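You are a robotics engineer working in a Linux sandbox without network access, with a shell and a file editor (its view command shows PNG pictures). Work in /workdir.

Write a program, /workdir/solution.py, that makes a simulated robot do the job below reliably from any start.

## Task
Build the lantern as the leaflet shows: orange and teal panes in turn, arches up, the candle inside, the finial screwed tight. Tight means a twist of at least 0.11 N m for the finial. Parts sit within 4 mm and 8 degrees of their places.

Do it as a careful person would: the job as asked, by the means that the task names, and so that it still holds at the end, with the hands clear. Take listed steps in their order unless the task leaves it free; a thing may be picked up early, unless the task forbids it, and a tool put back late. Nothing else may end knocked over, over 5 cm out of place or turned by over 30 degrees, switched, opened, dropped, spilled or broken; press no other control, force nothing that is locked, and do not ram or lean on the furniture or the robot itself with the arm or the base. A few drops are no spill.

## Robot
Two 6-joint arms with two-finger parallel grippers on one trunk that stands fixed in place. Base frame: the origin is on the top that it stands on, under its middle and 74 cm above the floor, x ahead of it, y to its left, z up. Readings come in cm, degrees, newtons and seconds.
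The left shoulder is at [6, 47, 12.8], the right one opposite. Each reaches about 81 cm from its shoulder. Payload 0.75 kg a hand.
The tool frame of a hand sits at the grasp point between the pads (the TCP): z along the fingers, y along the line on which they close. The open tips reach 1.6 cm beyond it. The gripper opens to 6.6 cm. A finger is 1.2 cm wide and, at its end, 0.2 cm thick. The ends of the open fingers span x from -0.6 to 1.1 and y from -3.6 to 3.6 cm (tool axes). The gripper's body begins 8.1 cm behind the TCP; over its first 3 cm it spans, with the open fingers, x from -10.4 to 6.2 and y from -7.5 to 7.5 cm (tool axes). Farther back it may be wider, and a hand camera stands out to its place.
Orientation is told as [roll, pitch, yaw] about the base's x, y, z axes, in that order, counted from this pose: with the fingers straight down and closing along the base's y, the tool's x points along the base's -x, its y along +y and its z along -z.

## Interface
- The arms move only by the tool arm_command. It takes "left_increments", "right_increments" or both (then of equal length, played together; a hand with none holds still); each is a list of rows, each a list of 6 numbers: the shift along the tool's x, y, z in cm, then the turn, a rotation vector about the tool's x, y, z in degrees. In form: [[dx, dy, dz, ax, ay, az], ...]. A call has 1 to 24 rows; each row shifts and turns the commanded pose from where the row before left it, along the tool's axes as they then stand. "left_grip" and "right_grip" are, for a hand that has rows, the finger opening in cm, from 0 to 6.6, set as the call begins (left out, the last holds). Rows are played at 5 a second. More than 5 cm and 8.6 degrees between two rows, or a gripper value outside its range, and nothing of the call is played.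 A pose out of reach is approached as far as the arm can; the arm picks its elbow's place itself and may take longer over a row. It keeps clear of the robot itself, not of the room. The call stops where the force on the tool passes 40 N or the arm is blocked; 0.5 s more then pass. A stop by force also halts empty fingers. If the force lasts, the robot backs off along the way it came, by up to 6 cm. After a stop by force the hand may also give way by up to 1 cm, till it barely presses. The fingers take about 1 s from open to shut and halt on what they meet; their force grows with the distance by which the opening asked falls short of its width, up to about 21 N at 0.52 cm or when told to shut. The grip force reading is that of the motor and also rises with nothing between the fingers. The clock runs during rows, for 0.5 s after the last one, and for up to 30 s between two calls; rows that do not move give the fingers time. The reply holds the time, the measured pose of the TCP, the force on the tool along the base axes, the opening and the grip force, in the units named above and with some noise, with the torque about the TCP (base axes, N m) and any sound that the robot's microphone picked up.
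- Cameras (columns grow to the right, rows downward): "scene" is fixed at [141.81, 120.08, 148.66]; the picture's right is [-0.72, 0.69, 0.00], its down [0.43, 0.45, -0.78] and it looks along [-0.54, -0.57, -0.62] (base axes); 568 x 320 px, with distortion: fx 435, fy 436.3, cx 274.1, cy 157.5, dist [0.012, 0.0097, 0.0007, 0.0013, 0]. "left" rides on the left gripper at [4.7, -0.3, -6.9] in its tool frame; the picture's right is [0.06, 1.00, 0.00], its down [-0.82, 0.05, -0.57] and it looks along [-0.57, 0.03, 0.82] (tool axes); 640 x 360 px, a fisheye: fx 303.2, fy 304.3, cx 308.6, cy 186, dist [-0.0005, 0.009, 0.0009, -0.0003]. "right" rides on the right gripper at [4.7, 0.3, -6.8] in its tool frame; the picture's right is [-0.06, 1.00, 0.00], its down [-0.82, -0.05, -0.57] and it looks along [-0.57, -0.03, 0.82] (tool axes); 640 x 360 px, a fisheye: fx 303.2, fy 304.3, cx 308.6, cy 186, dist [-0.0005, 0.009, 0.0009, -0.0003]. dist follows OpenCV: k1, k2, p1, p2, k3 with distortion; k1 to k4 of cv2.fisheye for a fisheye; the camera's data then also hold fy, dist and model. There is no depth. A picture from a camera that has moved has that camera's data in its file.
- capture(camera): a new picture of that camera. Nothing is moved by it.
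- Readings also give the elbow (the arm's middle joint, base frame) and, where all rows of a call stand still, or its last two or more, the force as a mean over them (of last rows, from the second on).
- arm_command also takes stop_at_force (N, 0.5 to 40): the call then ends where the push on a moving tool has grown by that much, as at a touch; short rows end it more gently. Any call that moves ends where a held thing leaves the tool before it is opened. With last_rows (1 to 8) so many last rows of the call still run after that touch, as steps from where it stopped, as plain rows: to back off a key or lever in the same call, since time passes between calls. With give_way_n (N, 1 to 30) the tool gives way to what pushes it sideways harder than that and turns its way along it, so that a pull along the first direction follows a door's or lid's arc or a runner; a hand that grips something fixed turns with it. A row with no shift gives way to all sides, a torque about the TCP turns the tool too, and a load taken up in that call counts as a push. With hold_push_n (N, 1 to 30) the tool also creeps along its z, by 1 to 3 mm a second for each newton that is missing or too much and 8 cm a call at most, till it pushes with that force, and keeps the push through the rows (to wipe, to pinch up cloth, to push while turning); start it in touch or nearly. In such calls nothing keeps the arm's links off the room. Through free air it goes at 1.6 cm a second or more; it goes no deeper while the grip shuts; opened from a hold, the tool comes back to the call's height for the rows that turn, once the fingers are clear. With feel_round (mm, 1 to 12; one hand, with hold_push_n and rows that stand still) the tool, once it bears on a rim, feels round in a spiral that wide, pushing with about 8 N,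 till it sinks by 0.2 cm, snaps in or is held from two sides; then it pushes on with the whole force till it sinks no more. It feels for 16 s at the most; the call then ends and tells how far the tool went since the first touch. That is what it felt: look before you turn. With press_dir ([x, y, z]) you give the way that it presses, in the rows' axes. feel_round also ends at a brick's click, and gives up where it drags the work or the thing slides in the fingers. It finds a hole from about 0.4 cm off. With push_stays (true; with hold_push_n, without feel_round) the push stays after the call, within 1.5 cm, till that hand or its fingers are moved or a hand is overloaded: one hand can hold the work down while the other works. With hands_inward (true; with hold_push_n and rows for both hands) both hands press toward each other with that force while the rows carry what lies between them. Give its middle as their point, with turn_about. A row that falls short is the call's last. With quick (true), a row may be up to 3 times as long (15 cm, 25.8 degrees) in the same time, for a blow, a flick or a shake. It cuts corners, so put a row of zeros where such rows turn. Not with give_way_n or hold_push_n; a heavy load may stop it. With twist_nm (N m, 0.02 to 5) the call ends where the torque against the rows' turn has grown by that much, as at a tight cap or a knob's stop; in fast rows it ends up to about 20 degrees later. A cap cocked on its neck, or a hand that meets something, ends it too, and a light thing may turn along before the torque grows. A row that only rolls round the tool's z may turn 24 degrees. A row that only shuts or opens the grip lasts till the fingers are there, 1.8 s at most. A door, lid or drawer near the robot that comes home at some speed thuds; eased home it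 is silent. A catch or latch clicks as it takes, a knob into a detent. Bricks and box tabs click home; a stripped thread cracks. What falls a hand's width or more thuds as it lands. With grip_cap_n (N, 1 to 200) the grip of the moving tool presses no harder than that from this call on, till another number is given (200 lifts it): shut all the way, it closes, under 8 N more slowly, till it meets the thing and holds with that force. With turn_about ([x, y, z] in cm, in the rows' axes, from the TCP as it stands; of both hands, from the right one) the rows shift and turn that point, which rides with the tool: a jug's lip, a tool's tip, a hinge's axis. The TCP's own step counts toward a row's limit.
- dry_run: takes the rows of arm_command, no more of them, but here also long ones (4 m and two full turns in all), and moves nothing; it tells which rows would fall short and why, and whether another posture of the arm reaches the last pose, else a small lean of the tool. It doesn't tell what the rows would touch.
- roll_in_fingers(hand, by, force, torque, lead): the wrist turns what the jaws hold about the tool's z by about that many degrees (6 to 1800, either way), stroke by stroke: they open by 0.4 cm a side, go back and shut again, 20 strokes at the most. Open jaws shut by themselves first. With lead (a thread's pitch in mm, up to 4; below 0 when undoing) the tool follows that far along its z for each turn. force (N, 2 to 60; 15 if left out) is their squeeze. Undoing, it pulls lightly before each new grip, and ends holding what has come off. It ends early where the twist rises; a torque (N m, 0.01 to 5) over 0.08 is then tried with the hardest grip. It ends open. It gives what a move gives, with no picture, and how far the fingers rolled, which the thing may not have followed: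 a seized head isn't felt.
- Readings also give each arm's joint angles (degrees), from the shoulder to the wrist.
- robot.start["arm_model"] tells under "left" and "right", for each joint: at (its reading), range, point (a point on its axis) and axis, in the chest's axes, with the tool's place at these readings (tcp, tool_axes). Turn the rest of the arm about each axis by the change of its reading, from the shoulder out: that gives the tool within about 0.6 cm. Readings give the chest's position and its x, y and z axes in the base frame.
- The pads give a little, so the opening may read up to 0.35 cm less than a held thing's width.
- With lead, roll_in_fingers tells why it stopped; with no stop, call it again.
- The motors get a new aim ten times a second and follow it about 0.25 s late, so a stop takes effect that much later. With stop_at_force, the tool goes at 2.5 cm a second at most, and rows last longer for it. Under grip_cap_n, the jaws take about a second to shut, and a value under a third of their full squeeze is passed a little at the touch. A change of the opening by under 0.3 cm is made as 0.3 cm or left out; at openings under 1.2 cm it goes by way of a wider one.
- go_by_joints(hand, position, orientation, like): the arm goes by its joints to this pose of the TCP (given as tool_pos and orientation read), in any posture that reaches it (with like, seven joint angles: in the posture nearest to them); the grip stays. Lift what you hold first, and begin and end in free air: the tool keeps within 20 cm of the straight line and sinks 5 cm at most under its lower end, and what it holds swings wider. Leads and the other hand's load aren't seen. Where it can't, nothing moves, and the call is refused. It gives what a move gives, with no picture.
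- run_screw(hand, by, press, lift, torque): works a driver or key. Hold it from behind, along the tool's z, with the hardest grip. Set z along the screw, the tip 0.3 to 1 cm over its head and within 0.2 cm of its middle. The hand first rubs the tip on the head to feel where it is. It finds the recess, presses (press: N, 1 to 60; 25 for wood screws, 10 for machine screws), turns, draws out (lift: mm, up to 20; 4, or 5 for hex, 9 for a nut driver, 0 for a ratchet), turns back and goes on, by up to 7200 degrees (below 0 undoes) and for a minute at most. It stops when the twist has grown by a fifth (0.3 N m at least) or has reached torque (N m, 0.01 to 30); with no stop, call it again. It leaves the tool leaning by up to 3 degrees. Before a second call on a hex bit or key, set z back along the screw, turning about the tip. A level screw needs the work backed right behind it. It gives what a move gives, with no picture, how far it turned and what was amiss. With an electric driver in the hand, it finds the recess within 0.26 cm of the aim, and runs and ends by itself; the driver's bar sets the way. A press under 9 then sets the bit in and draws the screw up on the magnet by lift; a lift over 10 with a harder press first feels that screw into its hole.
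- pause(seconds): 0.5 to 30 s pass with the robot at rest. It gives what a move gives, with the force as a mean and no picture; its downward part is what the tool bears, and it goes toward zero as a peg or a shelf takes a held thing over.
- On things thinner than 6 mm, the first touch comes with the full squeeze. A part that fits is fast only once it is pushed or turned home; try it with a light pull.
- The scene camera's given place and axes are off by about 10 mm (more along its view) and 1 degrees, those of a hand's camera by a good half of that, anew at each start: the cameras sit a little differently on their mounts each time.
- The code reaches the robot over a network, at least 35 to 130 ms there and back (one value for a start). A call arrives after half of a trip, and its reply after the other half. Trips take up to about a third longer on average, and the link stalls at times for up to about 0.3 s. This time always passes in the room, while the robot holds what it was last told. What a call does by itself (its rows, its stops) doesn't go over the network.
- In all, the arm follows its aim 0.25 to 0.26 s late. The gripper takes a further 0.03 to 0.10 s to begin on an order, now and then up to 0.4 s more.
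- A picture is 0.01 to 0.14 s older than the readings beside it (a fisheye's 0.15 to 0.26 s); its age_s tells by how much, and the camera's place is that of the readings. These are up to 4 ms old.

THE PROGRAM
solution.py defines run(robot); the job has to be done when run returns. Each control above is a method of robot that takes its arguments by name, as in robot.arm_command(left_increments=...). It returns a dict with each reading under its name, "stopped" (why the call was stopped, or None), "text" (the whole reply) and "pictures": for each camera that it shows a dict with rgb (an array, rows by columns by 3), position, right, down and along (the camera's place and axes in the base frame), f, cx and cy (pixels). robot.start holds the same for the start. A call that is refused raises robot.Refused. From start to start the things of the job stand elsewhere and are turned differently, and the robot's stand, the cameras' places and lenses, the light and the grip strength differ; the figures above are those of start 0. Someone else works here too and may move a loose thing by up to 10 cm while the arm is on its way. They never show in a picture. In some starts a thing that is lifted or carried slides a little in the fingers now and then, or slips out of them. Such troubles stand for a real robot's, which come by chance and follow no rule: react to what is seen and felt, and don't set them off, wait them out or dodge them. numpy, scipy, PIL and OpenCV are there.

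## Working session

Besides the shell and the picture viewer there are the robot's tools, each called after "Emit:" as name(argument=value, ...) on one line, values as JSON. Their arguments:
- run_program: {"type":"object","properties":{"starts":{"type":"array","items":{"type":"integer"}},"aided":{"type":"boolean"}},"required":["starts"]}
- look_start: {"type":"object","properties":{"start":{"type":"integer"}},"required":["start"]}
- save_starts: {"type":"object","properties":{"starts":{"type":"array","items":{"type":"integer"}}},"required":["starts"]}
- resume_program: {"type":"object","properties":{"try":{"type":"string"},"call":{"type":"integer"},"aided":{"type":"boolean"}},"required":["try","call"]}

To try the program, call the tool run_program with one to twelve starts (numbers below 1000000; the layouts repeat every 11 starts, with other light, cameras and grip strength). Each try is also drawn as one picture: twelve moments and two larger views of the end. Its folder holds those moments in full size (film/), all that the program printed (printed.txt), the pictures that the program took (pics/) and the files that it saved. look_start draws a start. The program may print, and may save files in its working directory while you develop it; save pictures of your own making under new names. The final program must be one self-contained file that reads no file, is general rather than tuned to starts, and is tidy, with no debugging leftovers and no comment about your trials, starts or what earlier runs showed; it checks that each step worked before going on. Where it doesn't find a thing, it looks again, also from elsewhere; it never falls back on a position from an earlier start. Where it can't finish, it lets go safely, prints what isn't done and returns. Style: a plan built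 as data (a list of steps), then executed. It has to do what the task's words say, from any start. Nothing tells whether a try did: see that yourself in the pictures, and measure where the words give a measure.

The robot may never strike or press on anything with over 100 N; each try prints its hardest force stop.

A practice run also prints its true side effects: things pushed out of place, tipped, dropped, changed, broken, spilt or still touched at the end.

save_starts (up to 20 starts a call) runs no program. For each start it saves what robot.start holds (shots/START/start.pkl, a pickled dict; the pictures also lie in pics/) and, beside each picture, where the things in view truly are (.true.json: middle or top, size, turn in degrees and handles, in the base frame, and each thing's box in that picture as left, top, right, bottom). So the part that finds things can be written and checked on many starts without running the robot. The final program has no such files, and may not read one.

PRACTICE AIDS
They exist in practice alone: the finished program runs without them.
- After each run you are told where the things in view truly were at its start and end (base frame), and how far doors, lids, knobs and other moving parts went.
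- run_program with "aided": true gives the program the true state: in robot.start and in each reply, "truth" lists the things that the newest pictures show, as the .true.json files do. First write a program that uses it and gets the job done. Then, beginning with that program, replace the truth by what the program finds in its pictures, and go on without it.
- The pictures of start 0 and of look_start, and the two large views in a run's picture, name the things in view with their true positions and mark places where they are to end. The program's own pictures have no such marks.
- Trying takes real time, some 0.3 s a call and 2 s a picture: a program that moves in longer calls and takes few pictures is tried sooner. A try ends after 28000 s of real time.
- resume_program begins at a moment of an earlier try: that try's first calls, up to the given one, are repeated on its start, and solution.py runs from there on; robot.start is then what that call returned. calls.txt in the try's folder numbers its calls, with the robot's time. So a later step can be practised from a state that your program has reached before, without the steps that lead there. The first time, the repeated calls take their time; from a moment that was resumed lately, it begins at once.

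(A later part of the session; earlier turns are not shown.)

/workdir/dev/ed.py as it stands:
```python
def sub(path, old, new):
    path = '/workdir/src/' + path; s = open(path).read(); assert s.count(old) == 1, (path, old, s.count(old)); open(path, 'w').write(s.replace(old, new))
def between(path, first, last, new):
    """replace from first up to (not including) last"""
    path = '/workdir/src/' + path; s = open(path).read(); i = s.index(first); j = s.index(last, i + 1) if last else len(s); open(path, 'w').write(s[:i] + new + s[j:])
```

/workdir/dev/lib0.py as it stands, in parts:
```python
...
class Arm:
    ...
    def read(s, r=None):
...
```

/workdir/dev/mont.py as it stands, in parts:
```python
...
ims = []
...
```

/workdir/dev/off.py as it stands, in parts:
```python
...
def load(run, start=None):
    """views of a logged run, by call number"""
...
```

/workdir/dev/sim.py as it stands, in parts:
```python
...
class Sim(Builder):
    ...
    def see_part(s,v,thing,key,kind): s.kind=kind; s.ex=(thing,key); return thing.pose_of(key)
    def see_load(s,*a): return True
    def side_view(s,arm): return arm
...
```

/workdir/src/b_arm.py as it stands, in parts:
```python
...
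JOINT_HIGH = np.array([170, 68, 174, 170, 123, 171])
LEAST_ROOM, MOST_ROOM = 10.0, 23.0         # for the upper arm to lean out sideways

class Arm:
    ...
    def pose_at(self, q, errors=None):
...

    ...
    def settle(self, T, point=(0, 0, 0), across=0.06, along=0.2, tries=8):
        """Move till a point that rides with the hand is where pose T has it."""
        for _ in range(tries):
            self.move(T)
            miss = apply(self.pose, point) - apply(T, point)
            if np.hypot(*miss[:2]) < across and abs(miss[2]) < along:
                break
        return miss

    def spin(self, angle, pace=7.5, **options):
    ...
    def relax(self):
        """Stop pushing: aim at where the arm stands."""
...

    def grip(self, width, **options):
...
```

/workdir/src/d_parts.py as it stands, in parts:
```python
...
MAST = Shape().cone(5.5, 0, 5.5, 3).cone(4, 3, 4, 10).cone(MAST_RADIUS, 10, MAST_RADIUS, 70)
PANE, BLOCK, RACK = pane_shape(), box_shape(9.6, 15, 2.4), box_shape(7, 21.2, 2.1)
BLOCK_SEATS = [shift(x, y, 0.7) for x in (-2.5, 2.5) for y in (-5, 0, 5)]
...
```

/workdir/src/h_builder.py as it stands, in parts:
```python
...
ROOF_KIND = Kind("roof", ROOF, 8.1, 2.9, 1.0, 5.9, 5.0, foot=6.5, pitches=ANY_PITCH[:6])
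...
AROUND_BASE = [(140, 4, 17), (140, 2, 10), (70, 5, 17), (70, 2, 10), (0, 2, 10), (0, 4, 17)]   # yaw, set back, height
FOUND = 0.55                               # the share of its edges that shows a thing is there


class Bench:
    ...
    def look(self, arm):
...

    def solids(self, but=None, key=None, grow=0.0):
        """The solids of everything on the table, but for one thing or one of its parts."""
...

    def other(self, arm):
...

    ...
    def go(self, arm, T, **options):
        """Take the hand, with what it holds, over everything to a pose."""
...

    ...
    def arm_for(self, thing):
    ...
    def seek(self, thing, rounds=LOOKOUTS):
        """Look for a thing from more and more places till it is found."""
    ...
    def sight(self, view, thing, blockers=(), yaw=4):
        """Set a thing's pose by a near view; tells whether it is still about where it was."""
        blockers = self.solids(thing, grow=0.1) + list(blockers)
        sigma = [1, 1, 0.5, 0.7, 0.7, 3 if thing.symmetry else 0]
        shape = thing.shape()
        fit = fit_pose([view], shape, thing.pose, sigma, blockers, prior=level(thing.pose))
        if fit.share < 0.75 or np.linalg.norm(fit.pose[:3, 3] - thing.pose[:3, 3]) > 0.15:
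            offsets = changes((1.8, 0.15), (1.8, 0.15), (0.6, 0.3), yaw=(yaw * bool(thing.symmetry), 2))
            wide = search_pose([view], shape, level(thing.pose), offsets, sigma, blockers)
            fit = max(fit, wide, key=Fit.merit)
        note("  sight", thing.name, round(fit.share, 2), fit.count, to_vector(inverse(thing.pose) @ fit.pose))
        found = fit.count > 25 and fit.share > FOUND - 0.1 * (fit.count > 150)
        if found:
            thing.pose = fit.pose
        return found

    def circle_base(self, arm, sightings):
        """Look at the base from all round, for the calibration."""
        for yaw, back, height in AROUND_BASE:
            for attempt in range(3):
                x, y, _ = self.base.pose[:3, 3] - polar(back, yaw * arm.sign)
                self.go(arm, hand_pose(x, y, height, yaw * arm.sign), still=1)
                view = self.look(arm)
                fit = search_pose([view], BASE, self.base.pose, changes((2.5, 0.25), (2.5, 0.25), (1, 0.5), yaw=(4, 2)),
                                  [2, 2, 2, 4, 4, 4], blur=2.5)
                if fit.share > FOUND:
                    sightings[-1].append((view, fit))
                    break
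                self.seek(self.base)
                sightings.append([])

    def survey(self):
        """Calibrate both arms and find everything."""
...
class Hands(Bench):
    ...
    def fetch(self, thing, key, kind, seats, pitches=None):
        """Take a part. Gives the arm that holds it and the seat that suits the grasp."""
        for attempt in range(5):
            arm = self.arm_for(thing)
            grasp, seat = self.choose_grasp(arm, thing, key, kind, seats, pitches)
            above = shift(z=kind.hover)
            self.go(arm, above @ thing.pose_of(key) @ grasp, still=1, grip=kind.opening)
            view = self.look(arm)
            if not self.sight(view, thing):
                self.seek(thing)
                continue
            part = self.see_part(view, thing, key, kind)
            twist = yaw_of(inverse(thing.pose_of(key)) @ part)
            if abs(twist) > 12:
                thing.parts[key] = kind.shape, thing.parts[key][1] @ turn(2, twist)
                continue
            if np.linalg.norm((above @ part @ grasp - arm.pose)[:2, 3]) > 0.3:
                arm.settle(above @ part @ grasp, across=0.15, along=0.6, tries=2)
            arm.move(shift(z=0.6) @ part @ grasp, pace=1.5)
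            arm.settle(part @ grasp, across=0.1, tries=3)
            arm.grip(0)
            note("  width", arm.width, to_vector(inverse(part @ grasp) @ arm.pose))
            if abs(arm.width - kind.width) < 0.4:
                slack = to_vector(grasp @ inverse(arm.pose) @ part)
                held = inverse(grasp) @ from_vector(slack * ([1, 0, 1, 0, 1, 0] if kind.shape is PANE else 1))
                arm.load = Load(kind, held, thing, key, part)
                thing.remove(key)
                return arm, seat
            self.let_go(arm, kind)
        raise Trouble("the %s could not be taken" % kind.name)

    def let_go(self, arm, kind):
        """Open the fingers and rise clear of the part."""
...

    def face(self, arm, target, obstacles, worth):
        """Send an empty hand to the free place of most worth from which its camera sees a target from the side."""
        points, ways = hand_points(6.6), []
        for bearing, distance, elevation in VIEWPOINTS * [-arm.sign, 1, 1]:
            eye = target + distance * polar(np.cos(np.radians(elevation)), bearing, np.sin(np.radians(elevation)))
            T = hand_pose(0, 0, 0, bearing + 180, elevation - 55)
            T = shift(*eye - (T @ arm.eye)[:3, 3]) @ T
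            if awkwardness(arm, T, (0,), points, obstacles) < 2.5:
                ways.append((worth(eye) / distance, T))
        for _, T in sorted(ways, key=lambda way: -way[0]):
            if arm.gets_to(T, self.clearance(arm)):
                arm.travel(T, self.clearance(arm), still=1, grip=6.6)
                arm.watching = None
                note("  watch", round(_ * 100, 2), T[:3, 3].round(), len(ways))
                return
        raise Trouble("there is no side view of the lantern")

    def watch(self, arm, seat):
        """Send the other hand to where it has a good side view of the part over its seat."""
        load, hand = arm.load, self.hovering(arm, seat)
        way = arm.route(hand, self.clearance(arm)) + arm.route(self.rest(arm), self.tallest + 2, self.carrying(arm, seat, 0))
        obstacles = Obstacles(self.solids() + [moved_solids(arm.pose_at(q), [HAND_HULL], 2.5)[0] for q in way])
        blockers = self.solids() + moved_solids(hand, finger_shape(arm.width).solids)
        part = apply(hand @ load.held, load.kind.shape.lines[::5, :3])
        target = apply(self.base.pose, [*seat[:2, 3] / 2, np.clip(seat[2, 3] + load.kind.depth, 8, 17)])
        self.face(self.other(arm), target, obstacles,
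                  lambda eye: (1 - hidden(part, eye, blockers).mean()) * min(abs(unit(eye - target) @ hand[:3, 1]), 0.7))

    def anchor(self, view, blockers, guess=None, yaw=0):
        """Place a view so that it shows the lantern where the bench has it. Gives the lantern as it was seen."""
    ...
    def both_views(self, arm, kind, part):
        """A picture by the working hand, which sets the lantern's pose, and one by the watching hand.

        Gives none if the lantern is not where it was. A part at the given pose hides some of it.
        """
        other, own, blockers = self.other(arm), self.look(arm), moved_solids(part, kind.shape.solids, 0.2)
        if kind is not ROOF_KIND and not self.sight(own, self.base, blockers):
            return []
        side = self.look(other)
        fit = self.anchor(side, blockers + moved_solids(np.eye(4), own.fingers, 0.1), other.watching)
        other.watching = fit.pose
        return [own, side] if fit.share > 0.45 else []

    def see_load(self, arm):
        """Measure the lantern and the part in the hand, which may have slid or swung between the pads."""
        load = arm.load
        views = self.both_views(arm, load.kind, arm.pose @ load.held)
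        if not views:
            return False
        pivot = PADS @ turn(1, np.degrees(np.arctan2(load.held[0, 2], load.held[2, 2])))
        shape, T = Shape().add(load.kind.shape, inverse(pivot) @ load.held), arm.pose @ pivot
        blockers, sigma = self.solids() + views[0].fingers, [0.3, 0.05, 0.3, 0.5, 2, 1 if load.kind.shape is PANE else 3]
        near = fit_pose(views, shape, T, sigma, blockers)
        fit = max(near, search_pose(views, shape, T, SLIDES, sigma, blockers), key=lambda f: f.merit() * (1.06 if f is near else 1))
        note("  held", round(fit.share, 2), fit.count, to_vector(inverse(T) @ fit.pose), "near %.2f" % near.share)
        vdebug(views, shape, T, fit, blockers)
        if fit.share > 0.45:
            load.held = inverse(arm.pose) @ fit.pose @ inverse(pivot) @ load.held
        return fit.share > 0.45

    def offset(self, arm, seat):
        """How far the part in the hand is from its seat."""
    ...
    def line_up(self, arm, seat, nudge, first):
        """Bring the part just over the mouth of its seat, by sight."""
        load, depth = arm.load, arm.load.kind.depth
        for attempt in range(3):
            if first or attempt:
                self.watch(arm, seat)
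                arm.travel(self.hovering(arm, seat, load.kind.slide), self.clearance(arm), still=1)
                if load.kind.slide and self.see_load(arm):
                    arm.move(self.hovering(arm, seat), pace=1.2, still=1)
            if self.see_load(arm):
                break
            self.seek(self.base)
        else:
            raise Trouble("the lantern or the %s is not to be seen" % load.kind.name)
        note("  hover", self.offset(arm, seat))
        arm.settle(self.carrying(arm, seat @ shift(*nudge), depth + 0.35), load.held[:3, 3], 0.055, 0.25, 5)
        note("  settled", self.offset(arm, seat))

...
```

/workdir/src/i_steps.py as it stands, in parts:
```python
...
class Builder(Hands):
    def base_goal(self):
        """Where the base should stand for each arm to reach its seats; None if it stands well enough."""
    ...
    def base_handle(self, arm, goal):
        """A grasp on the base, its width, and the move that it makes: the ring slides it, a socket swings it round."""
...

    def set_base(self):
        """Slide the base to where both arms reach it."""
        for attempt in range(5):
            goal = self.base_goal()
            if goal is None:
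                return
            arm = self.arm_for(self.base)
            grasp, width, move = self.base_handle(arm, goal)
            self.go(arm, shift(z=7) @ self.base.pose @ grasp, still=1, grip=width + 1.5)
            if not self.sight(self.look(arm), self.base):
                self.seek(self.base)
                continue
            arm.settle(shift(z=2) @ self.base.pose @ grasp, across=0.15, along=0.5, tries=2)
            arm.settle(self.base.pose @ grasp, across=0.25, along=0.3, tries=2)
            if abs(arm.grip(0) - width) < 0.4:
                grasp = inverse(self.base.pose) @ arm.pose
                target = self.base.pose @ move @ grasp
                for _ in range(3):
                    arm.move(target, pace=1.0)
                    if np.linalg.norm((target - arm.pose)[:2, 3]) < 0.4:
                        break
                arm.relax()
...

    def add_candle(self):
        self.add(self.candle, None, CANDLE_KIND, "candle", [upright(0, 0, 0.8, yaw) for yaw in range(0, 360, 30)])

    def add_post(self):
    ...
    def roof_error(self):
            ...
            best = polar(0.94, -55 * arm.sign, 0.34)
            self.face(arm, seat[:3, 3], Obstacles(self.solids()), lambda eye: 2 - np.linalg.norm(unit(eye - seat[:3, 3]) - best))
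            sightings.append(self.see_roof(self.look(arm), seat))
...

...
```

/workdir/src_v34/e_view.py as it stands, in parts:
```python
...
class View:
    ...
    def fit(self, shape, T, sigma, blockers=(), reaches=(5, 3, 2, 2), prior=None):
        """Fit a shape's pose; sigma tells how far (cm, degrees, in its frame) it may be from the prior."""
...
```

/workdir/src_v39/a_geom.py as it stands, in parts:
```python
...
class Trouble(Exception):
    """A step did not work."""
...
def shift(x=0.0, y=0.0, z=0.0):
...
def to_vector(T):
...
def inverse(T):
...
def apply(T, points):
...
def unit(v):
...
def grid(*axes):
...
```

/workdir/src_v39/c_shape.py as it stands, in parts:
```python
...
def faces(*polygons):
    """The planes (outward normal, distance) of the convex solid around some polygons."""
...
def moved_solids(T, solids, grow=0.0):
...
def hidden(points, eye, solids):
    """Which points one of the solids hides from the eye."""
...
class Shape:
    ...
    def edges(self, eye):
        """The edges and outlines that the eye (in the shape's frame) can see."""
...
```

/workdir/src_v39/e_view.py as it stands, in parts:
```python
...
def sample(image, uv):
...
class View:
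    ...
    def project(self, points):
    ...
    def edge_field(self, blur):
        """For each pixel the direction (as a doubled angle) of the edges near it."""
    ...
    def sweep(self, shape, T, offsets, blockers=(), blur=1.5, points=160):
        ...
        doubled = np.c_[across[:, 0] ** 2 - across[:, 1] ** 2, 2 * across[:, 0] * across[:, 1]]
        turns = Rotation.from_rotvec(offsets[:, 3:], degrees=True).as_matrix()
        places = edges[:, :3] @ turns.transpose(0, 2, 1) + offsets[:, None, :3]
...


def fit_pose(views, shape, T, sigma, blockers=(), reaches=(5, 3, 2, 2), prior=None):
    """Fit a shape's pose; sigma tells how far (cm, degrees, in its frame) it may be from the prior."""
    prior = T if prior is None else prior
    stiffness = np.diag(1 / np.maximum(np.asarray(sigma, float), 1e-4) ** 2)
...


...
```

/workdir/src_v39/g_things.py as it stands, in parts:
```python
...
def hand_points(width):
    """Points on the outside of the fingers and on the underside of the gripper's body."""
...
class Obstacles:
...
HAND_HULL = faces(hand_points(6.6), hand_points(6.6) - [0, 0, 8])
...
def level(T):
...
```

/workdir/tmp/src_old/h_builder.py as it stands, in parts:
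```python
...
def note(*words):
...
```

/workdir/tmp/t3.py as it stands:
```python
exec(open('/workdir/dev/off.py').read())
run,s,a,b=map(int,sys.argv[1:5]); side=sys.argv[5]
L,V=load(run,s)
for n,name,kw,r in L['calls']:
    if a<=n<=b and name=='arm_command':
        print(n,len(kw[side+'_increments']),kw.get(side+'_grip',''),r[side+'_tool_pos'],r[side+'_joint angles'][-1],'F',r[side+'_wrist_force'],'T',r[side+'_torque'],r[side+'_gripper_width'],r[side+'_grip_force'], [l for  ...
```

```bash
cd /workdir && python - <<'E'
import pickle,glob,numpy as np
for f in sorted(glob.glob('/workdir/runs/0[34]*/log.pkl')):
    L=pickle.load(open(f,'rb')); seq=[]; 
    for n,name,kw,r in [(0,'','',L['start'])]+L['calls']:
        for t in r.get('truth') or []:
            if 'leaf' in t['name']:
                k=(t['centre'],t['yaw'],t['tilt'])
                if not seq or seq[-1][1]!=k: seq.append((n,k)); size=t.get('size')
    st=int(f.split('start')[1].split('/')[0])
    if seq: print(f.split('/')[3],st%11,size,seq[:1],seq[1:][-1:])
E
ls runs/039_start247/film runs/039_start247/pics | head -30; python - <<'E'
import json,glob
for f in sorted(glob.glob('/workdir/shots/*/pics/*scene*.true.json')):
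    d=json.load(open(f)); d=d if isinstance(d,list) else d.get('things',d)
    print(f.split('/')[3],[(t['centre'],t['yaw'],t.get('size')) for t in d if 'leaf' in t['name']])
E
```

```text
034_start225 5 [42.0, 19.3, 26.5] [(9, ([47.5, -0.7, 13.3], -99.0, 0))] []
034_start228 8 [42.0, 19.3, 26.5] [(412, ([-18.5, 2.5, 13.3], 83.0, 0))] []
035_start225 5 [42.0, 19.3, 26.5] [(9, ([47.5, -0.7, 13.3], -99.0, 0))] []
036_start221 1 [42.0, 19.3, 26.5] [(192, ([-18.0, -5.5, 13.3], 94.0, 0))] []
036_start225 5 [42.0, 19.3, 26.5] [(9, ([47.5, -0.7, 13.3], -99.0, 0))] []
036_start226 6 [42.0, 19.3, 26.5] [(507, ([-17.4, -11.3, 13.3], 91.0, 0))] []
039_start241 10 [42.0, 19.3, 26.5] [(449, ([-19.2, -9.7, 13.3], 91.0, 0))] []
039_start247 5 [42.0, 19.3, 26.5] [(16, ([47.5, -0.7, 13.3], -99.0, 0))] [(189, ([49.0, -0.8, 13.3], -96.0, 0))]
040_start255 2 [42.0, 19.3, 26.5] [(581, ([-18.6, -14.2, 13.3], 97.0, 0))] []
041_start255 2 [42.0, 19.3, 26.5] [(572, ([-18.6, -14.2, 13.3], 97.0, 0))] []
041_start258 5 [42.0, 19.3, 26.5] [(12, ([47.5, -0.7, 13.3], -99.0, 0))] []
041_start259 6 [42.0, 19.3, 26.5] [(574, ([-17.3, -11.3, 13.3], 91.0, 0))] []
runs/039_start247/film:
00_0s.png
01_40s.png
02_83s.png
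03_149s.png
04_215s.png
05_309s.png
06_428s.png
07_597s.png
08_829s.png
09_972s.png
10_1138s.png
11_1280s.png

runs/039_start247/pics:
000_left.json
000_left.png
000_right.json
000_right.png
000_scene.json
000_scene.png
005_left.json
005_left.png
007_left.json
007_left.png
010_left.json
010_left.png
012_left.json
012_left.png
014_left.json
0 []
1 []
10 []
2 []
3 []
4 []
5 []
6 []
7 []
8 []
9 []
```

```bash
cd /workdir && python dev/mont.py tmp/m.png 2 1.2 shots/3/pics/000_scene.png shots/4/pics/000_scene.png shots/5/pics/000_scene.png shots/0/pics/000_scene.png runs/039_start247/film/06_428s.png runs/039_start247/film/11_1280s.png; python tmp/t3.py 39 247 176 190 right | cut -c1-140
```

```text
177 24 6.6 [36.48, -14.33, 19.53] -59.9 F [-11.1, -8.6, -4.5] T [0.03, -0.27, -0.06] 6.59 0.1 []
178 14 6.6 [38.85, -8.52, 13.97] -110.0 F [6.5, 6.1, 5.0] T [-0.16, -0.03, 0.05] 6.59 0.1 []Traceback (most recent call last):
  File "/workdir/tmp/t3.py", line 6, in <module>
    print(n,len(kw[side+'_increments']),kw.get(side+'_grip',''),r[side+'_tool_pos'],r[side+'_joint angles'][-1],'F',r[side+'_wrist_force'],'T',r[side+'_torque'],r[side+'_gripper_width'],r[side+'_grip_force'], [l for l in r['text'].split('\n') if 'sound' in l or 'heard' in l])
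                ~~^^^^^^^^^^^^^^^^^^^^
KeyError: 'right_increments'
```

View /workdir/tmp/m.png

```text
The path /workdir/tmp/m.png does not exist. Please provide a valid path.
```

```bash
cd /workdir && python dev/mont.py tmp/n.png 2 1.2 shots/3/pics/000_scene.png shots/4/pics/000_scene.png shots/5/pics/000_scene.png shots/0/pics/000_scene.png runs/039_start247/film/06_428s.png runs/039_start247/film/11_1280s.png; ls tmp/n.png
```

```text
tmp/n.png
```

View /workdir/tmp/n.png

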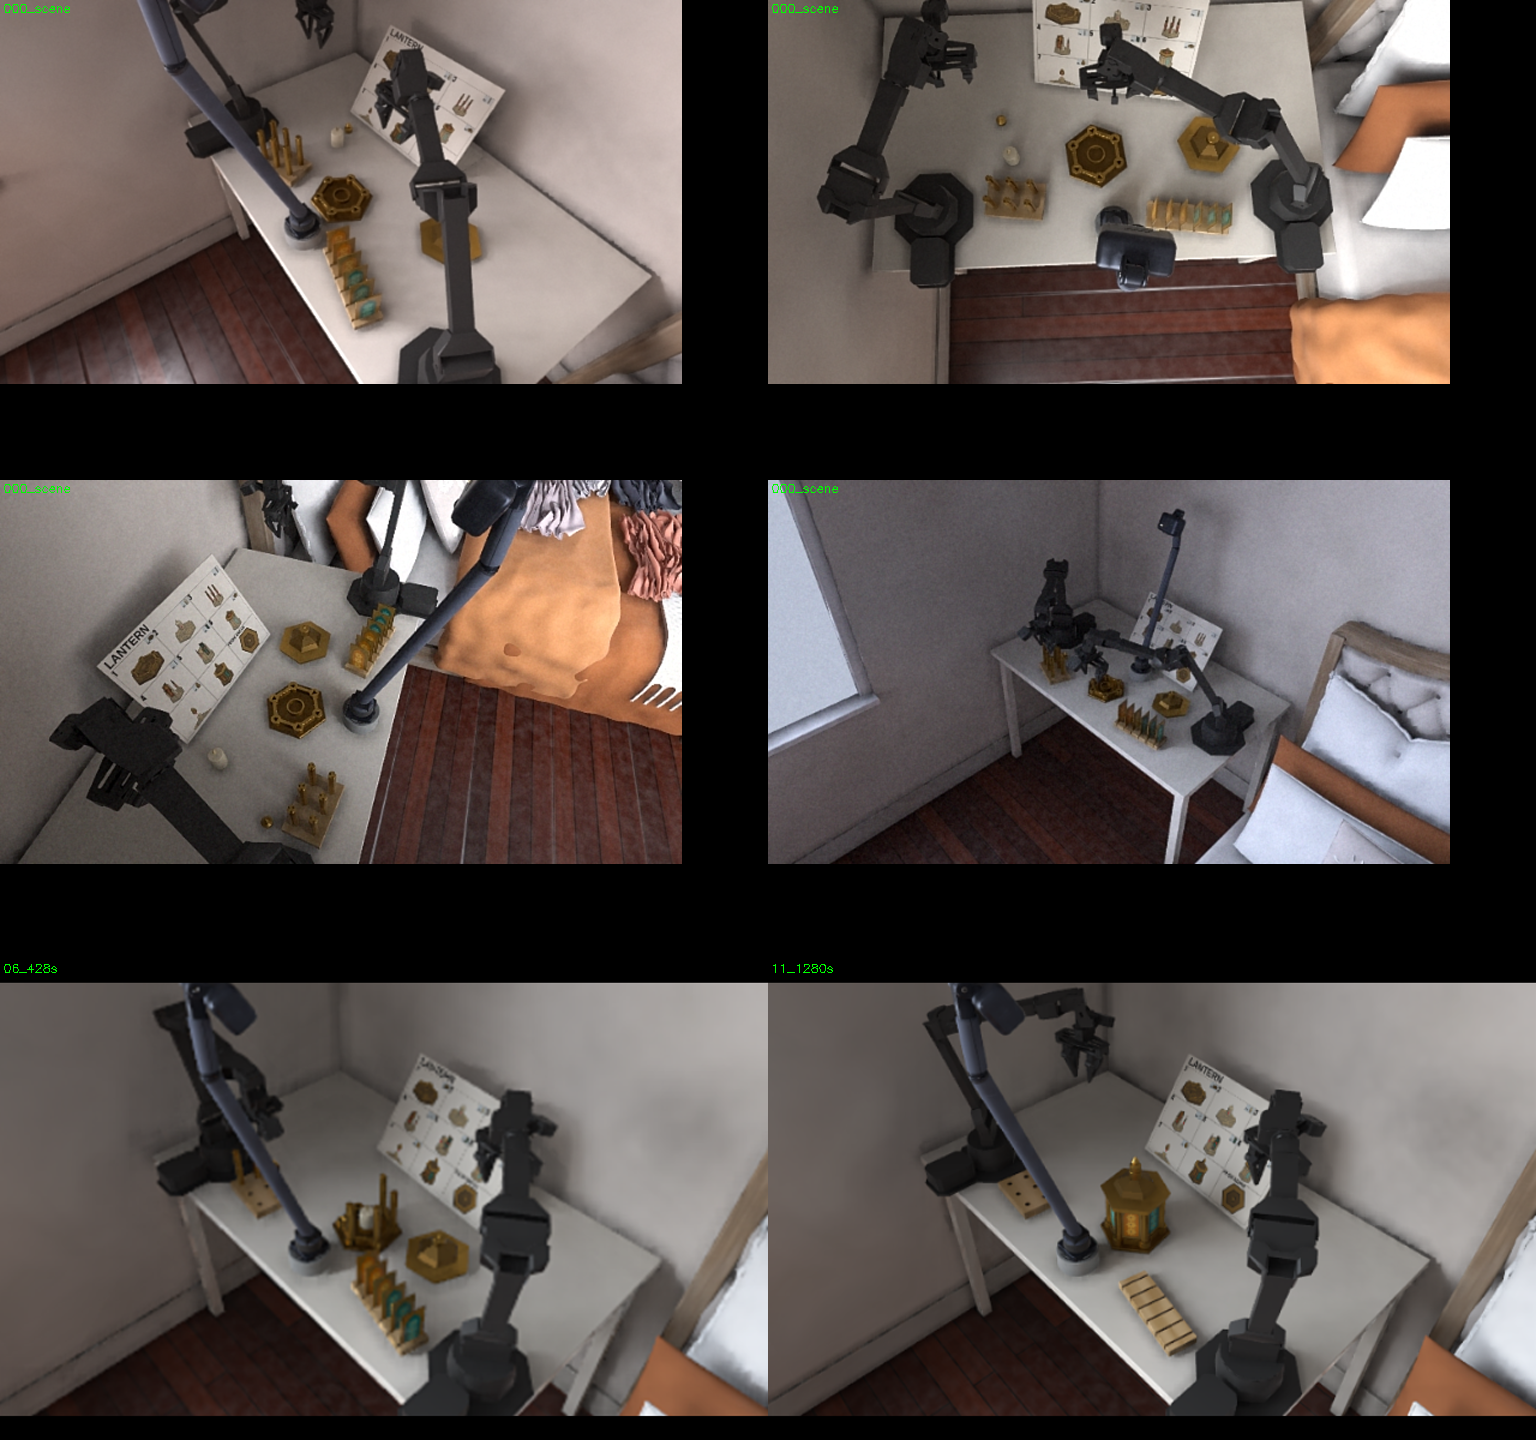

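```bash
cd /workdir && cp -r src src_v41 && cat > tmp/p.py <<'E'
exec(open('/workdir/dev/ed.py').read())
between('e_view.py', "        turns = Rotation.from_rotvec(offsets[:, 3:]", "\n\ndef fit_pose", '''        ratings = []
        for some in np.array_split(offsets, len(offsets) // 400 + 1):
            turns = Rotation.from_rotvec(some[:, 3:], degrees=True).as_matrix()
            places = apply(T, edges[:, :3] @ turns.transpose(0, 2, 1) + some[:, None, :3])
            ratings.append(np.sum(sample(self.edge_field(blur), self.project(places)) * doubled, 2).mean(1))
        return np.concatenate(ratings)
''')
sub('b_arm.py', '''            self.move(T)
            miss = apply(self.pose, point) - apply(T, point)
            if np.hypot(*miss[:2]) < across and abs(miss[2]) < along:
                break
        return miss
''', '''            free = self.move(T) and self.reply[self.side + "_wrist_force"][2] < BEARING
            miss = apply(self.pose, point) - apply(T, point)
            if not free or np.hypot(*miss[:2]) < across and abs(miss[2]) < along:
                break
        return free

    def lower(self, T, across, tries=3):
        """Lower the open hand to a grasp; tells whether it got there without meeting anything."""
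        return (self.move(shift(z=0.6) @ T, pace=1.5, stop_at_force=BEARING)
                and self.settle(T, across=across, tries=tries))
''')
sub('b_arm.py', '''        """Move till a point that rides with the hand is where pose T has it."""''',
 '''        """Move till a point that rides with the hand is where pose T has it; tells whether nothing was met."""''')
sub('b_arm.py', "LEAST_ROOM, MOST_ROOM", "BEARING = 20.0                             # N; more than the joints' friction shows in free air\nLEAST_ROOM, MOST_ROOM")
sub('d_parts.py', "PANE, BLOCK, RACK =", '''# Where the leaflet may stand, leaning away: ahead of the work, or behind the mast
STANDS = [faces(grid([x, 70 * way], [-30, 30], [0]), grid([x + 20 * way, 70 * way], [-30, 30], [28]))
          for x, way in ((34, 1), (-6, -1))]
PANE, BLOCK, RACK =''')
sub('h_builder.py', '''    def face(self, arm, target, obstacles, worth):''', '''    def face(self, arm, target, worth, avoid=()):''')
sub('h_builder.py', '''        points, ways = hand_points(6.6), []
''', '''        points, obstacles, ways = hand_points(6.6), Obstacles([*self.solids(), *STANDS, *avoid]), []
''')
sub('h_builder.py', '''        obstacles = Obstacles(self.solids() + [moved_solids(arm.pose_at(q), [HAND_HULL], 2.5)[0] for q in way])
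''', '')
sub('h_builder.py', '''        self.face(self.other(arm), target, obstacles,
                  lambda eye: (1 - hidden(part, eye, blockers).mean()) * min(abs(unit(eye - target) @ hand[:3, 1]), 0.7))
''', '''        self.face(self.other(arm), target,
                  lambda eye: (1 - hidden(part, eye, blockers).mean()) * min(abs(unit(eye - target) @ hand[:3, 1]), 0.7),
                  [moved_solids(arm.pose_at(q), [HAND_HULL], 2.5)[0] for q in way])
''')
sub('i_steps.py', "self.face(arm, seat[:3, 3], Obstacles(self.solids()), lambda", "self.face(arm, seat[:3, 3], lambda")
sub('h_builder.py', '''    def circle_base(self''', '''    def right_there(self, view, thing):
        """Tell whether a near view shows a thing just where the hand is going; if it is gone, look for it."""
        expected = thing.pose
        if not self.sight(view, thing):
            self.seek(thing)
            return False
        return np.linalg.norm((thing.pose - expected)[:2, 3]) < 0.7

    def circle_base(self''')
sub('h_builder.py', '''        for attempt in range(5):
            arm = self.arm_for(thing)''', '''        for attempt in range(7):
            arm = self.arm_for(thing)''')
sub('h_builder.py', '''            if not self.sight(view, thing):
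                self.seek(thing)
                continue
            part =''', '''            if not self.right_there(view, thing):
                continue
            part =''')
sub('h_builder.py', '''            arm.move(shift(z=0.6) @ part @ grasp, pace=1.5)
            arm.settle(part @ grasp, across=0.1, tries=3)
            arm.grip(0)
            note("  width", arm.width, to_vector(inverse(part @ grasp) @ arm.pose))
            if abs(arm.width - kind.width) < 0.4:
''', '''            if arm.lower(part @ grasp, 0.1) and abs(arm.grip(0) - kind.width) < 0.4:
                note("  width", arm.width, to_vector(inverse(part @ grasp) @ arm.pose))
''')
sub('h_builder.py', '''                return arm, seat
            self.let_go(arm, kind)
''', '''                return arm, seat
            note("  MISSED", arm.width, to_vector(inverse(part @ grasp) @ arm.pose))
            self.let_go(arm, kind)
''')
sub('i_steps.py', '''        if fit.share > FOUND:
            arm.move(shift(z=0.8) @ fit.pose @ grasp, pace=1.5)
            arm.settle(fit.pose @ grasp, across=0.07, tries=4)
            if abs(arm.grip(0) - ROOF_KIND.width) < 0.2:
                miss = arm.settle(shift(z=0.1) @ fit.pose @ move @ grasp, across=0.06, along=0.3, tries=4)
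                note("  shifted", miss)
''', '''        if fit.share > FOUND:
            if arm.lower(fit.pose @ grasp, 0.07, 4) and abs(arm.grip(0) - ROOF_KIND.width) < 0.2:
                arm.settle(shift(z=0.1) @ fit.pose @ move @ grasp, across=0.06, along=0.3, tries=4)
                note("  shifted", to_vector(inverse(fit.pose @ move @ grasp) @ arm.pose))
''')
between('i_steps.py', "    def set_base(self):", "    def add_candle", '''    def over_base(self, arm, grasp, opening):
        """Bring the open hand down over a grasp on the base, by sight; tells whether the base is right under it."""
        self.go(arm, shift(z=7) @ self.base.pose @ grasp, still=1, grip=opening)
        if not self.right_there(self.look(arm), self.base):
            return False
        arm.move(shift(z=3) @ self.base.pose @ grasp, pace=1.5, still=1)
        return self.right_there(self.look(arm), self.base)

    def set_base(self):
        """Slide the base to where both arms reach it."""
        for attempt in range(8):
            goal = self.base_goal()
            if goal is None:
                return
            arm = self.arm_for(self.base)
            grasp, width, move = self.base_handle(arm, goal)
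            if not self.over_base(arm, grasp, width + 1.5):
                continue
            if arm.lower(self.base.pose @ grasp, 0.25, 2) and abs(arm.grip(0) - width) < 0.4:
                grasp = inverse(self.base.pose) @ arm.pose
                target = self.base.pose @ move @ grasp
                for _ in range(3):
                    arm.move(target, pace=1.0)
                    if np.linalg.norm((target - arm.pose)[:2, 3]) < 0.4:
                        break
                self.base.pose = level(arm.pose @ inverse(grasp))
                note("  slid", _, to_vector(inverse(target) @ arm.pose))
            arm.relax()
            arm.grip(width + 1.5)
            arm.move(shift(z=7) @ arm.pose, still=1)
            if not self.sight(self.look(arm), self.base, yaw=12):
                self.seek(self.base)

''')
E
python tmp/p.py && grep -n "settle(" src/*.py; python dev/stats.py 'sight' '039*' '04[01]*' | cut -c1-200; cat runs/0{39,40,41}*/notes.txt | awk '/sight base/ && $4<0.6 {print} /anchor/ && $3<0.55 {print}' | cut -c1-100 | head -30
```

```text
src/b_arm.py:218:    def settle(self, T, point=(0, 0, 0), across=0.06, along=0.2, tries=8):
src/b_arm.py:230:                and self.settle(T, across=across, tries=tries))
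src/h_builder.py:306:                arm.settle(above @ part @ grasp, across=0.15, along=0.6, tries=2)
src/h_builder.py:330:        arm.settle(shift(z=2.1) @ T, load.held[:3, 3], tries=5)
src/h_builder.py:431:        arm.settle(self.carrying(arm, seat @ shift(*nudge), depth + 0.35), load.held[:3, 3], 0.055, 0.25, 5)
src/i_steps.py:185:            arm.settle(self.wound_back(arm, max(0.5 - 0.06 * stroke, 0.15), held), across=0.1, along=0.2, tries=4)
src/i_steps.py:227:                arm.settle(shift(z=0.1) @ fit.pose @ move @ grasp, across=0.06, along=0.3, tries=4)
candle sight base            n= 87 min0 0.59 med [0.   0.01 0.   0.   0.01 0.  ] maxdev [0.09 0.25 0.16 0.35 0.55 0.32]
candle sight candle          n= 17 min0 0.60 med [ 0.1  -0.12  0.05 -0.01 -0.17  0.  ] maxdev [0.4  0.37 0.25 0.59 0.55 0.  ]
finial sight base            n= 48 min0 0.30 med [ 0.    0.01 -0.01 -0.02 -0.02 -0.1 ] maxdev [1.66 0.23 0.54 0.53 0.55 9.53]
finial sight finial          n= 25 min0 0.79 med [ 0.01 -0.08  0.05  0.06 -0.15  0.  ] maxdev [0.38 0.41 0.29 0.8  0.53 0.  ]
pane sight base              n=387 min0 0.42 med [0.   0.   0.   0.01 0.   0.01] maxdev [0.27 0.27 0.59 0.76 0.77 0.74]
pane sight pane rack         n= 96 min0 0.63 med [-0.02  0.01 -0.02 -0.01 -0.01  0.01] maxdev [0.34 0.32 0.26 1.14 0.67 0.69]
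post sight base              n=455 min0 0.00 med [ 0.    0.    0.   -0.01  0.    0.  ] maxdev [0.2  0.24 0.43 0.92 0.89 0.65]
post sight post block        n= 96 min0 0.71 med [ 0.    0.01 -0.01 -0.01 -0.02 -0.01] maxdev [0.2  0.35 0.26 0.55 0.33 0.53]
roof sight base              n= 16 min0 0.62 med [ 0.01  0.   -0.04 -0.04  0.06 -0.12] maxdev [0.12 0.16 0.16 0.35 0.42 0.23]
roof sight roof              n= 17 min0 0.07 med [ 0.06  0.02 -0.09  0.07 -0.13  0.19] maxdev [0.73 0.3  0.78 0.36 0.38 0.5 ]
set base sight base          n= 74 min0 0.15 med [-0.02  0.01  0.01  0.    0.01 -0.01] maxdev [1.77 1.86 0.12 0.43 0.5  9.11]
372  sight base 0.55 250 [ 0.03 -0.04  0.03 -0.04  0.13  0.08]
476  sight base 0.48 195 [ 0.08 -0.07 -0.05  0.1  -0.39  0.08]
501  sight base 0.57 287 [ 0.05  0.02  0.01 -0.2  -0.12 -0.02]
158  sight base 0.0 0 [ 0.    0.   -0.07  0.26 -0.19  0.  ]
529  sight base 0.53 234 [ 0.03 -0.1  -0.01 -0.14 -0.23 -0.35]
121  anchor 0.53 212 [-0.94 -0.32 -0.39 -0.28 -0.52 -0.92]
407  sight base 0.56 284 [ 0.03 -0.03 -0.06  0.12 -0.08  0.1 ]
479  sight base 0.49 200 [ 0.02  0.08 -0.23  0.53 -0.03  0.22]
478  sight base 0.59 337 [-0.02 -0.07 -0.15  0.05 -0.04  0.04]
427  sight base 0.56 262 [ 0.03  0.   -0.03 -0.11 -0.37  0.14]
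464  sight base 0.55 281 [-0.04  0.04 -0.06 -0.08 -0.    0.02]
528  sight base 0.55 408 [-0.01  0.03 -0.04  0.14 -0.   -0.03]
535  sight base 0.48 214 [ 0.04  0.03  0.04  0.19 -0.18  0.31]
540  sight base 0.54 396 [-0.05 -0.04  0.12 -0.16 -0.01 -0.32]
721  sight base 0.3 54 [1.66 0.03 0.53 0.29 0.53 4.49]
730  anchor 0.37 168 [-0.05 -0.35 -0.26 -0.15  0.12 -0.09]
730  anchor 0.51 175 [-0.09 -0.29  0.18  0.02  0.21  0.43]
517  sight base 0.54 290 [-0.05 -0.01  0.1  -0.13 -0.   -0.08]
200  sight base 0.59 95 [ 0.03  0.01 -0.   -0.17  0.1   0.08]
223  anchor 0.51 63 [ 0.41 -0.29 -0.43  0.09  0.04 -0.13]
223  anchor 0.41 91 [ 0.61 -1.16  1.36 -0.1  -0.05 -0.71]
492  sight base 0.58 314 [0.07 0.03 0.02 0.42 0.08 0.38]
419  sight base 0.58 215 [ 0.04 -0.05  0.02 -0.23 -0.14 -0.02]
454  sight base 0.53 200 [-0.01 -0.02  0.03  0.06  0.06 -0.17]
495  sight base 0.51 199 [ 0.07  0.03 -0.13  0.28 -0.21 -0.27]
553  sight base 0.42 155 [-0.01 -0.09  0.05 -0.08  0.24 -0.  ]
557  sight base 0.56 346 [-0.03 -0.09  0.26 -0.31  0.34  0.19]
722  anchor 0.51 362 [-0.14 -0.53  0.36 -0.33 -0.06  6.27]
56  sight base 0.15 37 [-0.5   1.75  0.05  0.43  0.01 -1.41]
527  sight base 0.55 251 [ 0.08  0.02  0.05  0.22 -0.46  0.27]
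```

```bash
cd /workdir && python dev/stats.py 'held|check|anchor' '039*' '04[01]*' | cut -c1-150; grep -H ' held ' runs/0{39,40,41}*/notes.txt | awk '$3<0.52' | cut -c6-120; grep -B3 -A6 'sight base 0.0 0' runs/0{39,40,41}*/notes.txt | cut -c6-130;  grep -B6 -A9 '223  anchor 0.51' runs/0{39,40,41}*/notes.txt | cut -c6-130
```

```text
candle anchor                n= 93 min0 0.41 med [ 0.   -0.2   0.22 -0.06 -0.04 -0.02] maxdev [0.61 0.96 1.14 0.52 1.03 0.86]
candle check                 n= 19 min0 0.25 med [ 0.02  0.02 -0.21 -0.03 -0.07  0.  ] maxdev [0.15 0.12 1.52 0.69 0.62 0.01]
candle held                  n= 70 min0 0.35 med [ 0.    0.   -0.01  0.02  0.08  0.  ] maxdev [0.24 0.1  1.81 0.54 3.8  0.75]
finial anchor                n= 53 min0 0.37 med [ 0.06 -0.14  0.13 -0.17  0.04  0.13] maxdev [0.72 0.4  0.63 0.76 1.35 7.25]
finial check                 n= 17 min0 0.00 med [-0.01 -0.01  0.18 -0.22  0.03  0.  ] maxdev [0.07 0.04 1.68 0.68 1.18 0.01]
finial held                  n= 32 min0 0.63 med [ 0.01  0.    0.04 -0.04 -0.43  0.  ] maxdev [0.13 0.07 0.15 0.54 1.02 1.12]
pane anchor                  n=386 min0 0.58 med [ 0.05 -0.04  0.08 -0.1   0.06 -0.02] maxdev [0.48 0.54 0.73 0.98 1.03 1.05]
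pane check                   n= 96 min0 0.66 med [ 0.    0.    0.01  0.05 -0.01  0.23] maxdev [0.14 0.14 0.1  0.77 0.72 1.55]
pane held                    n=290 min0 0.60 med [0.01 0.   0.02 0.02 0.02 0.  ] maxdev [0.55 0.06 0.93 0.73 6.78 0.74]
post anchor                  n=472 min0 0.53 med [ 0.03 -0.13  0.12 -0.05  0.   -0.02] maxdev [1.44 0.66 0.79 1.15 1.44 1.21]
post check                   n=101 min0 0.55 med [0.01 0.02 0.04 0.02 0.   0.12] maxdev [0.13 0.09 0.58 0.77 0.94 2.68]
post held                    n=359 min0 0.59 med [ 0.    0.    0.01 -0.01  0.09 -0.01] maxdev [0.2  0.11 3.41 1.65 6.49 6.76]
roof anchor                  n= 64 min0 0.55 med [0.08 0.02 0.1  0.15 0.15 0.18] maxdev [0.37 0.22 0.59 0.86 0.89 0.45]
roof check                   n= 16 min0 0.58 med [ 0.01 -0.01 -0.12  0.07  0.02 -0.02] maxdev [0.12 0.16 0.13 0.24 0.35 0.18]
roof held                    n= 48 min0 0.51 med [ 0.    0.    0.   -0.01 -0.06  0.  ] maxdev [0.06 0.07 0.15 0.45 1.1  0.27]
straighten roof anchor       n= 42 min0 0.67 med [-0.08  0.01 -0.04 -0.24 -0.23  6.01] maxdev [0.46 0.43 0.5  1.27 0.94 3.57]
039_start240/notes.txt:83  held 0.49 82 [ 0.    0.    0.    0.05  0.08 -0.  ] near 0.49
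039_start245/notes.txt:95  held 0.44 75 [-0.01 -0.   -0.01  0.15 -0.41  0.01] near 0.44
039_start249/notes.txt:103  held 0.51 85 [ 0.   -0.   -0.08  0.16  0.2   0.01] near 0.49
039_start250/notes.txt:87  held 0.47 80 [-0.03 -0.   -0.85  0.33  1.89  0.01] near 0.38
040_start253/notes.txt:97  held 0.49 81 [ 0.   -0.   -0.26  0.09 -0.5   0.01] near 0.47
040_start254/notes.txt:87  held 0.51 90 [-0.03  0.02 -0.21  0.06  1.04  0.15] near 0.46
040_start254/notes.txt:97  held 0.48 72 [ 0.   -0.    1.28  0.04  0.01 -0.  ] near 0.42
040_start254/notes.txt:110  held 0.46 78 [ 0.01 -0.   -0.01  0.17 -1.18  0.01] near 0.46
040_start259/notes.txt:122  held 0.36 61 [-0.24  0.   -0.2  -0.47  3.64  0.  ] near 0.31
040_start259/notes.txt:124  held 0.36 59 [-0.17  0.03 -0.    0.48  1.61 -0.12] near 0.36
040_start259/notes.txt:153  held 0.43 71 [-0.17  0.04  0.02  0.38  1.33 -0.14] near 0.43
040_start259/notes.txt:156  held 0.35 64 [-0.17 -0.   -1.82 -0.15  2.58  0.03] near 0.34
040_start259/notes.txt:185  held 0.44 73 [ 0.    0.01 -0.02  0.19 -0.52 -0.17] near 0.44
040_start259/notes.txt:188  held 0.41 74 [-0.16 -0.04 -1.58 -0.4   3.88  0.5 ] near 0.33
040_start259/notes.txt:197  held 0.38 69 [-0.1  -0.    0.09  0.02  0.37  0.08] near 0.38
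040_start259/notes.txt:201  held 0.37 63 [-0.11  0.    1.3  -0.22  1.26 -0.08] near 0.24
041_start259/notes.txt:574  held 0.51 217 [ 0.05  0.02 -0.01 -0.02 -0.03  0.04] near 0.51
039_start249/notes.txt-154  anchor 0.81 326 [ 0.35 -0.15  0.17 -0.02  0.09 -0.43]
039_start249/notes.txt-154  held 0.84 234 [-0.   -0.    0.01  0.05  0.4  -0.45] near 0.84
039_start249/notes.txt-154  left [ 0.01  0.02  0.22 -0.09  0.26  0.07]
039_start249/notes.txt:158  sight base 0.0 0 [ 0.    0.   -0.07  0.26 -0.19  0.  ]
039_start249/notes.txt-166  anchor 0.86 151 [ 0.47  0.02 -0.14 -0.04 -0.04 -0.21]
039_start249/notes.txt-166  anchor 0.84 332 [ 0.34 -0.22 -0.11 -0.4  -0.02 -0.32]
039_start249/notes.txt-166  anchor 0.89 192 [ 0.32 -0.39 -0.02 -0.1   0.19 -0.38]
039_start249/notes.txt-166  check 0.79 185 [-0.07  0.02  0.47 -0.46  0.65 -1.08]
039_start249/notes.txt-175  anchor 1.0 9 [0.11 0.17 0.04 0.01 0.   0.13]
039_start249/notes.txt-175  anchor 0.76 368 [ 0.35 -0.02  0.07  0.14  0.21 -0.17]
040_start259/notes.txt-206  anchor 0.83 295 [ 0.17 -0.32  0.34 -0.26  0.16  0.58]
040_start259/notes.txt-206  check 0.25 38 [-0.04 -0.03 -1.51  0.44 -0.32  0.  ]
040_start259/notes.txt-214  anchor 0.8 119 [ 0.24 -0.26 -0.11 -0.08 -0.06  0.29]
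040_start259/notes.txt-214  anchor 0.78 239 [-0.   -0.47 -0.16 -0.54  0.62 -0.42]
040_start259/notes.txt-214  anchor 0.83 197 [ 0.12 -0.37  0.06  0.06  0.08  0.1 ]
040_start259/notes.txt-214  check 0.41 28 [ 0.02  0.01  1.31  0.1   0.19 -0.  ]
040_start259/notes.txt:223  anchor 0.51 63 [ 0.41 -0.29 -0.43  0.09  0.04 -0.13]
040_start259/notes.txt-223  anchor 0.62 233 [ 0.31 -0.32 -0.11  0.16  0.06  0.17]
040_start259/notes.txt-223  anchor 0.41 91 [ 0.61 -1.16  1.36 -0.1  -0.05 -0.71]
040_start259/notes.txt-223  check 0.42 34 [ 0.03  0.03 -1.68  0.31 -0.14 -0.01]
040_start259/notes.txt-223  TROUBLE the candle has left the hand and is not in its place
040_start259/notes.txt-233  find candle [(0.2, [30.4, -26.0]), (0.25, [28.0, -36.8]), (0.3, [24.4, -6.4]), (0.24, [31.2, 1.2]
040_start259/notes.txt-233  locate candle 0.3 None
040_start259/notes.txt-245  find candle [(0.33, [25.2, 22.2]), (0.09, [27.2, 7.8]), (0.31, [2.0, 39.4]), (0.31, [24.8, 26.6])
040_start259/notes.txt-245  locate candle 0.33 None
040_start259/notes.txt-258  find candle [(0.19, [8.8, -3.2]), (0.19, [9.2, -6.0]), (0.22, [29.2, -28.8]), (0.15, [33.2, -2.4]
```

```bash
cd /workdir && cat > tmp/p.py <<'E'
exec(open('/workdir/dev/ed.py').read())
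between('h_builder.py', '''        if kind is not ROOF_KIND and not self.sight(own''', '''    def see_load''', '''        seen = kind is ROOF_KIND or self.sight(own, self.base, blockers)
        side, before = self.look(other), other.watching
        fit = self.anchor(side, blockers + moved_solids(np.eye(4), own.fingers, 0.1), before)
        other.watching = fit.pose
        unmoved = before is not None and np.linalg.norm((fit.pose - before)[:2, 3]) < 0.2
        return [own, side] if (seen or unmoved) and fit.share > SEEN else []

''')
sub('h_builder.py', '''may have slid or swung between the pads."""''', '''may have slid or swung between the pads.

        Gives the share of the part's edges that were found.
        """''')
sub('h_builder.py', '''        if not views:
            return False
        pivot''', '''        if not views:
            return 0.0
        pivot''')
sub('h_builder.py', '''        if fit.share > 0.45:
            load.held = inverse(arm.pose) @ fit.pose @ inverse(pivot) @ load.held
        return fit.share > 0.45
''', '''        if fit.share > SEEN:
            load.held = inverse(arm.pose) @ fit.pose @ inverse(pivot) @ load.held
        return fit.share
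''')
sub('h_builder.py', "if load.kind.slide and self.see_load(arm):", "if load.kind.slide and self.see_load(arm) > SEEN:")
sub('h_builder.py', '''            if self.see_load(arm):
                break
            self.seek(self.base)
''', '''            if self.see_load(arm) > SEEN:
                break
            self.seek(self.base)
            if not self.base.parts:
                raise Trouble("the base has to be set anew")
''')
sub('h_builder.py', '''        self.see_load(arm)
        miss = self.offset(arm, seat)
        note("  left", miss)''', '''        if self.see_load(arm) < SEEN - 0.1:
            return np.inf
        miss = self.offset(arm, seat)
        note("  left", miss)''')
sub('h_builder.py', '''shows a thing is there
''', '''shows a thing is there
SEEN = 0.45                                # the same where it is known to be near
''')
sub('h_builder.py', "fit.share > FOUND - 0.1 * (fit.count > 150)", "fit.share > (SEEN if fit.count > 150 else FOUND)")
sub('i_steps.py', '''    def add_candle(self):
''', '''    def add_candle(self):
        self.set_base()
''')
E
python tmp/p.py && sed -i 's/def see_load(s,\*a): return True/def see_load(s,*a): return 1.0/' dev/sim.py && (python dev/sim.py "[0,1,2,3,4,5]" > tmp/s1.txt 2>&1 & python dev/sim.py "[6,7,8,9,10]" > tmp/s2.txt 2>&1; wait; cat tmp/s1.txt tmp/s2.txt | cut -c1-420)
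```

```text
Traceback (most recent call last):
  File "/workdir/dev/sim.py", line 59, in <module>
    for k in eval(sys.argv[1]): simulate(k,LAY[k])
                                ~~~~~~~~^^^^^^^^^^
  File "/workdir/dev/sim.py", line 52, in simulate
    try: getattr(b,f.__name__)(*args)
         ~~~~~~~~~~~~~~~~~~~~~^^^^^^^
  File "/workdir/src/i_steps.py", line 64, in set_base
    if arm.lower(self.base.pose @ grasp, 0.25, 2) and abs(arm.grip(0) - width) < 0.4:
       ~~~~~~~~~^^^^^^^^^^^^^^^^^^^^^^^^^^^^^^^^^
  File "/workdir/src/b_arm.py", line 230, in lower
    and self.settle(T, across=across, tries=tries))
        ~~~~~~~~~~~^^^^^^^^^^^^^^^^^^^^^^^^^^^^^^^
  File "/workdir/src/b_arm.py", line 221, in settle
    free = self.move(T) and self.reply[self.side + "_wrist_force"][2] < BEARING
                            ~~~~~~~~~~^^^^^^^^^^^^^^^^^^^^^^^^^^^^
KeyError: 'right_wrist_force'
Traceback (most recent call last):
  File "/workdir/dev/sim.py", line 59, in <module>
    for k in eval(sys.argv[1]): simulate(k,LAY[k])
                                ~~~~~~~~^^^^^^^^^^
  File "/workdir/dev/sim.py", line 52, in simulate
    try: getattr(b,f.__name__)(*args)
         ~~~~~~~~~~~~~~~~~~~~~^^^^^^^
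  File "/workdir/src/i_steps.py", line 64, in set_base
    if arm.lower(self.base.pose @ grasp, 0.25, 2) and abs(arm.grip(0) - width) < 0.4:
       ~~~~~~~~~^^^^^^^^^^^^^^^^^^^^^^^^^^^^^^^^^
  File "/workdir/src/b_arm.py", line 230, in lower
    and self.settle(T, across=across, tries=tries))
        ~~~~~~~~~~~^^^^^^^^^^^^^^^^^^^^^^^^^^^^^^^
  File "/workdir/src/b_arm.py", line 221, in settle
    free = self.move(T) and self.reply[self.side + "_wrist_force"][2] < BEARING
                            ~~~~~~~~~~^^^^^^^^^^^^^^^^^^^^^^^^^^^^
KeyError: 'right_wrist_force'
```

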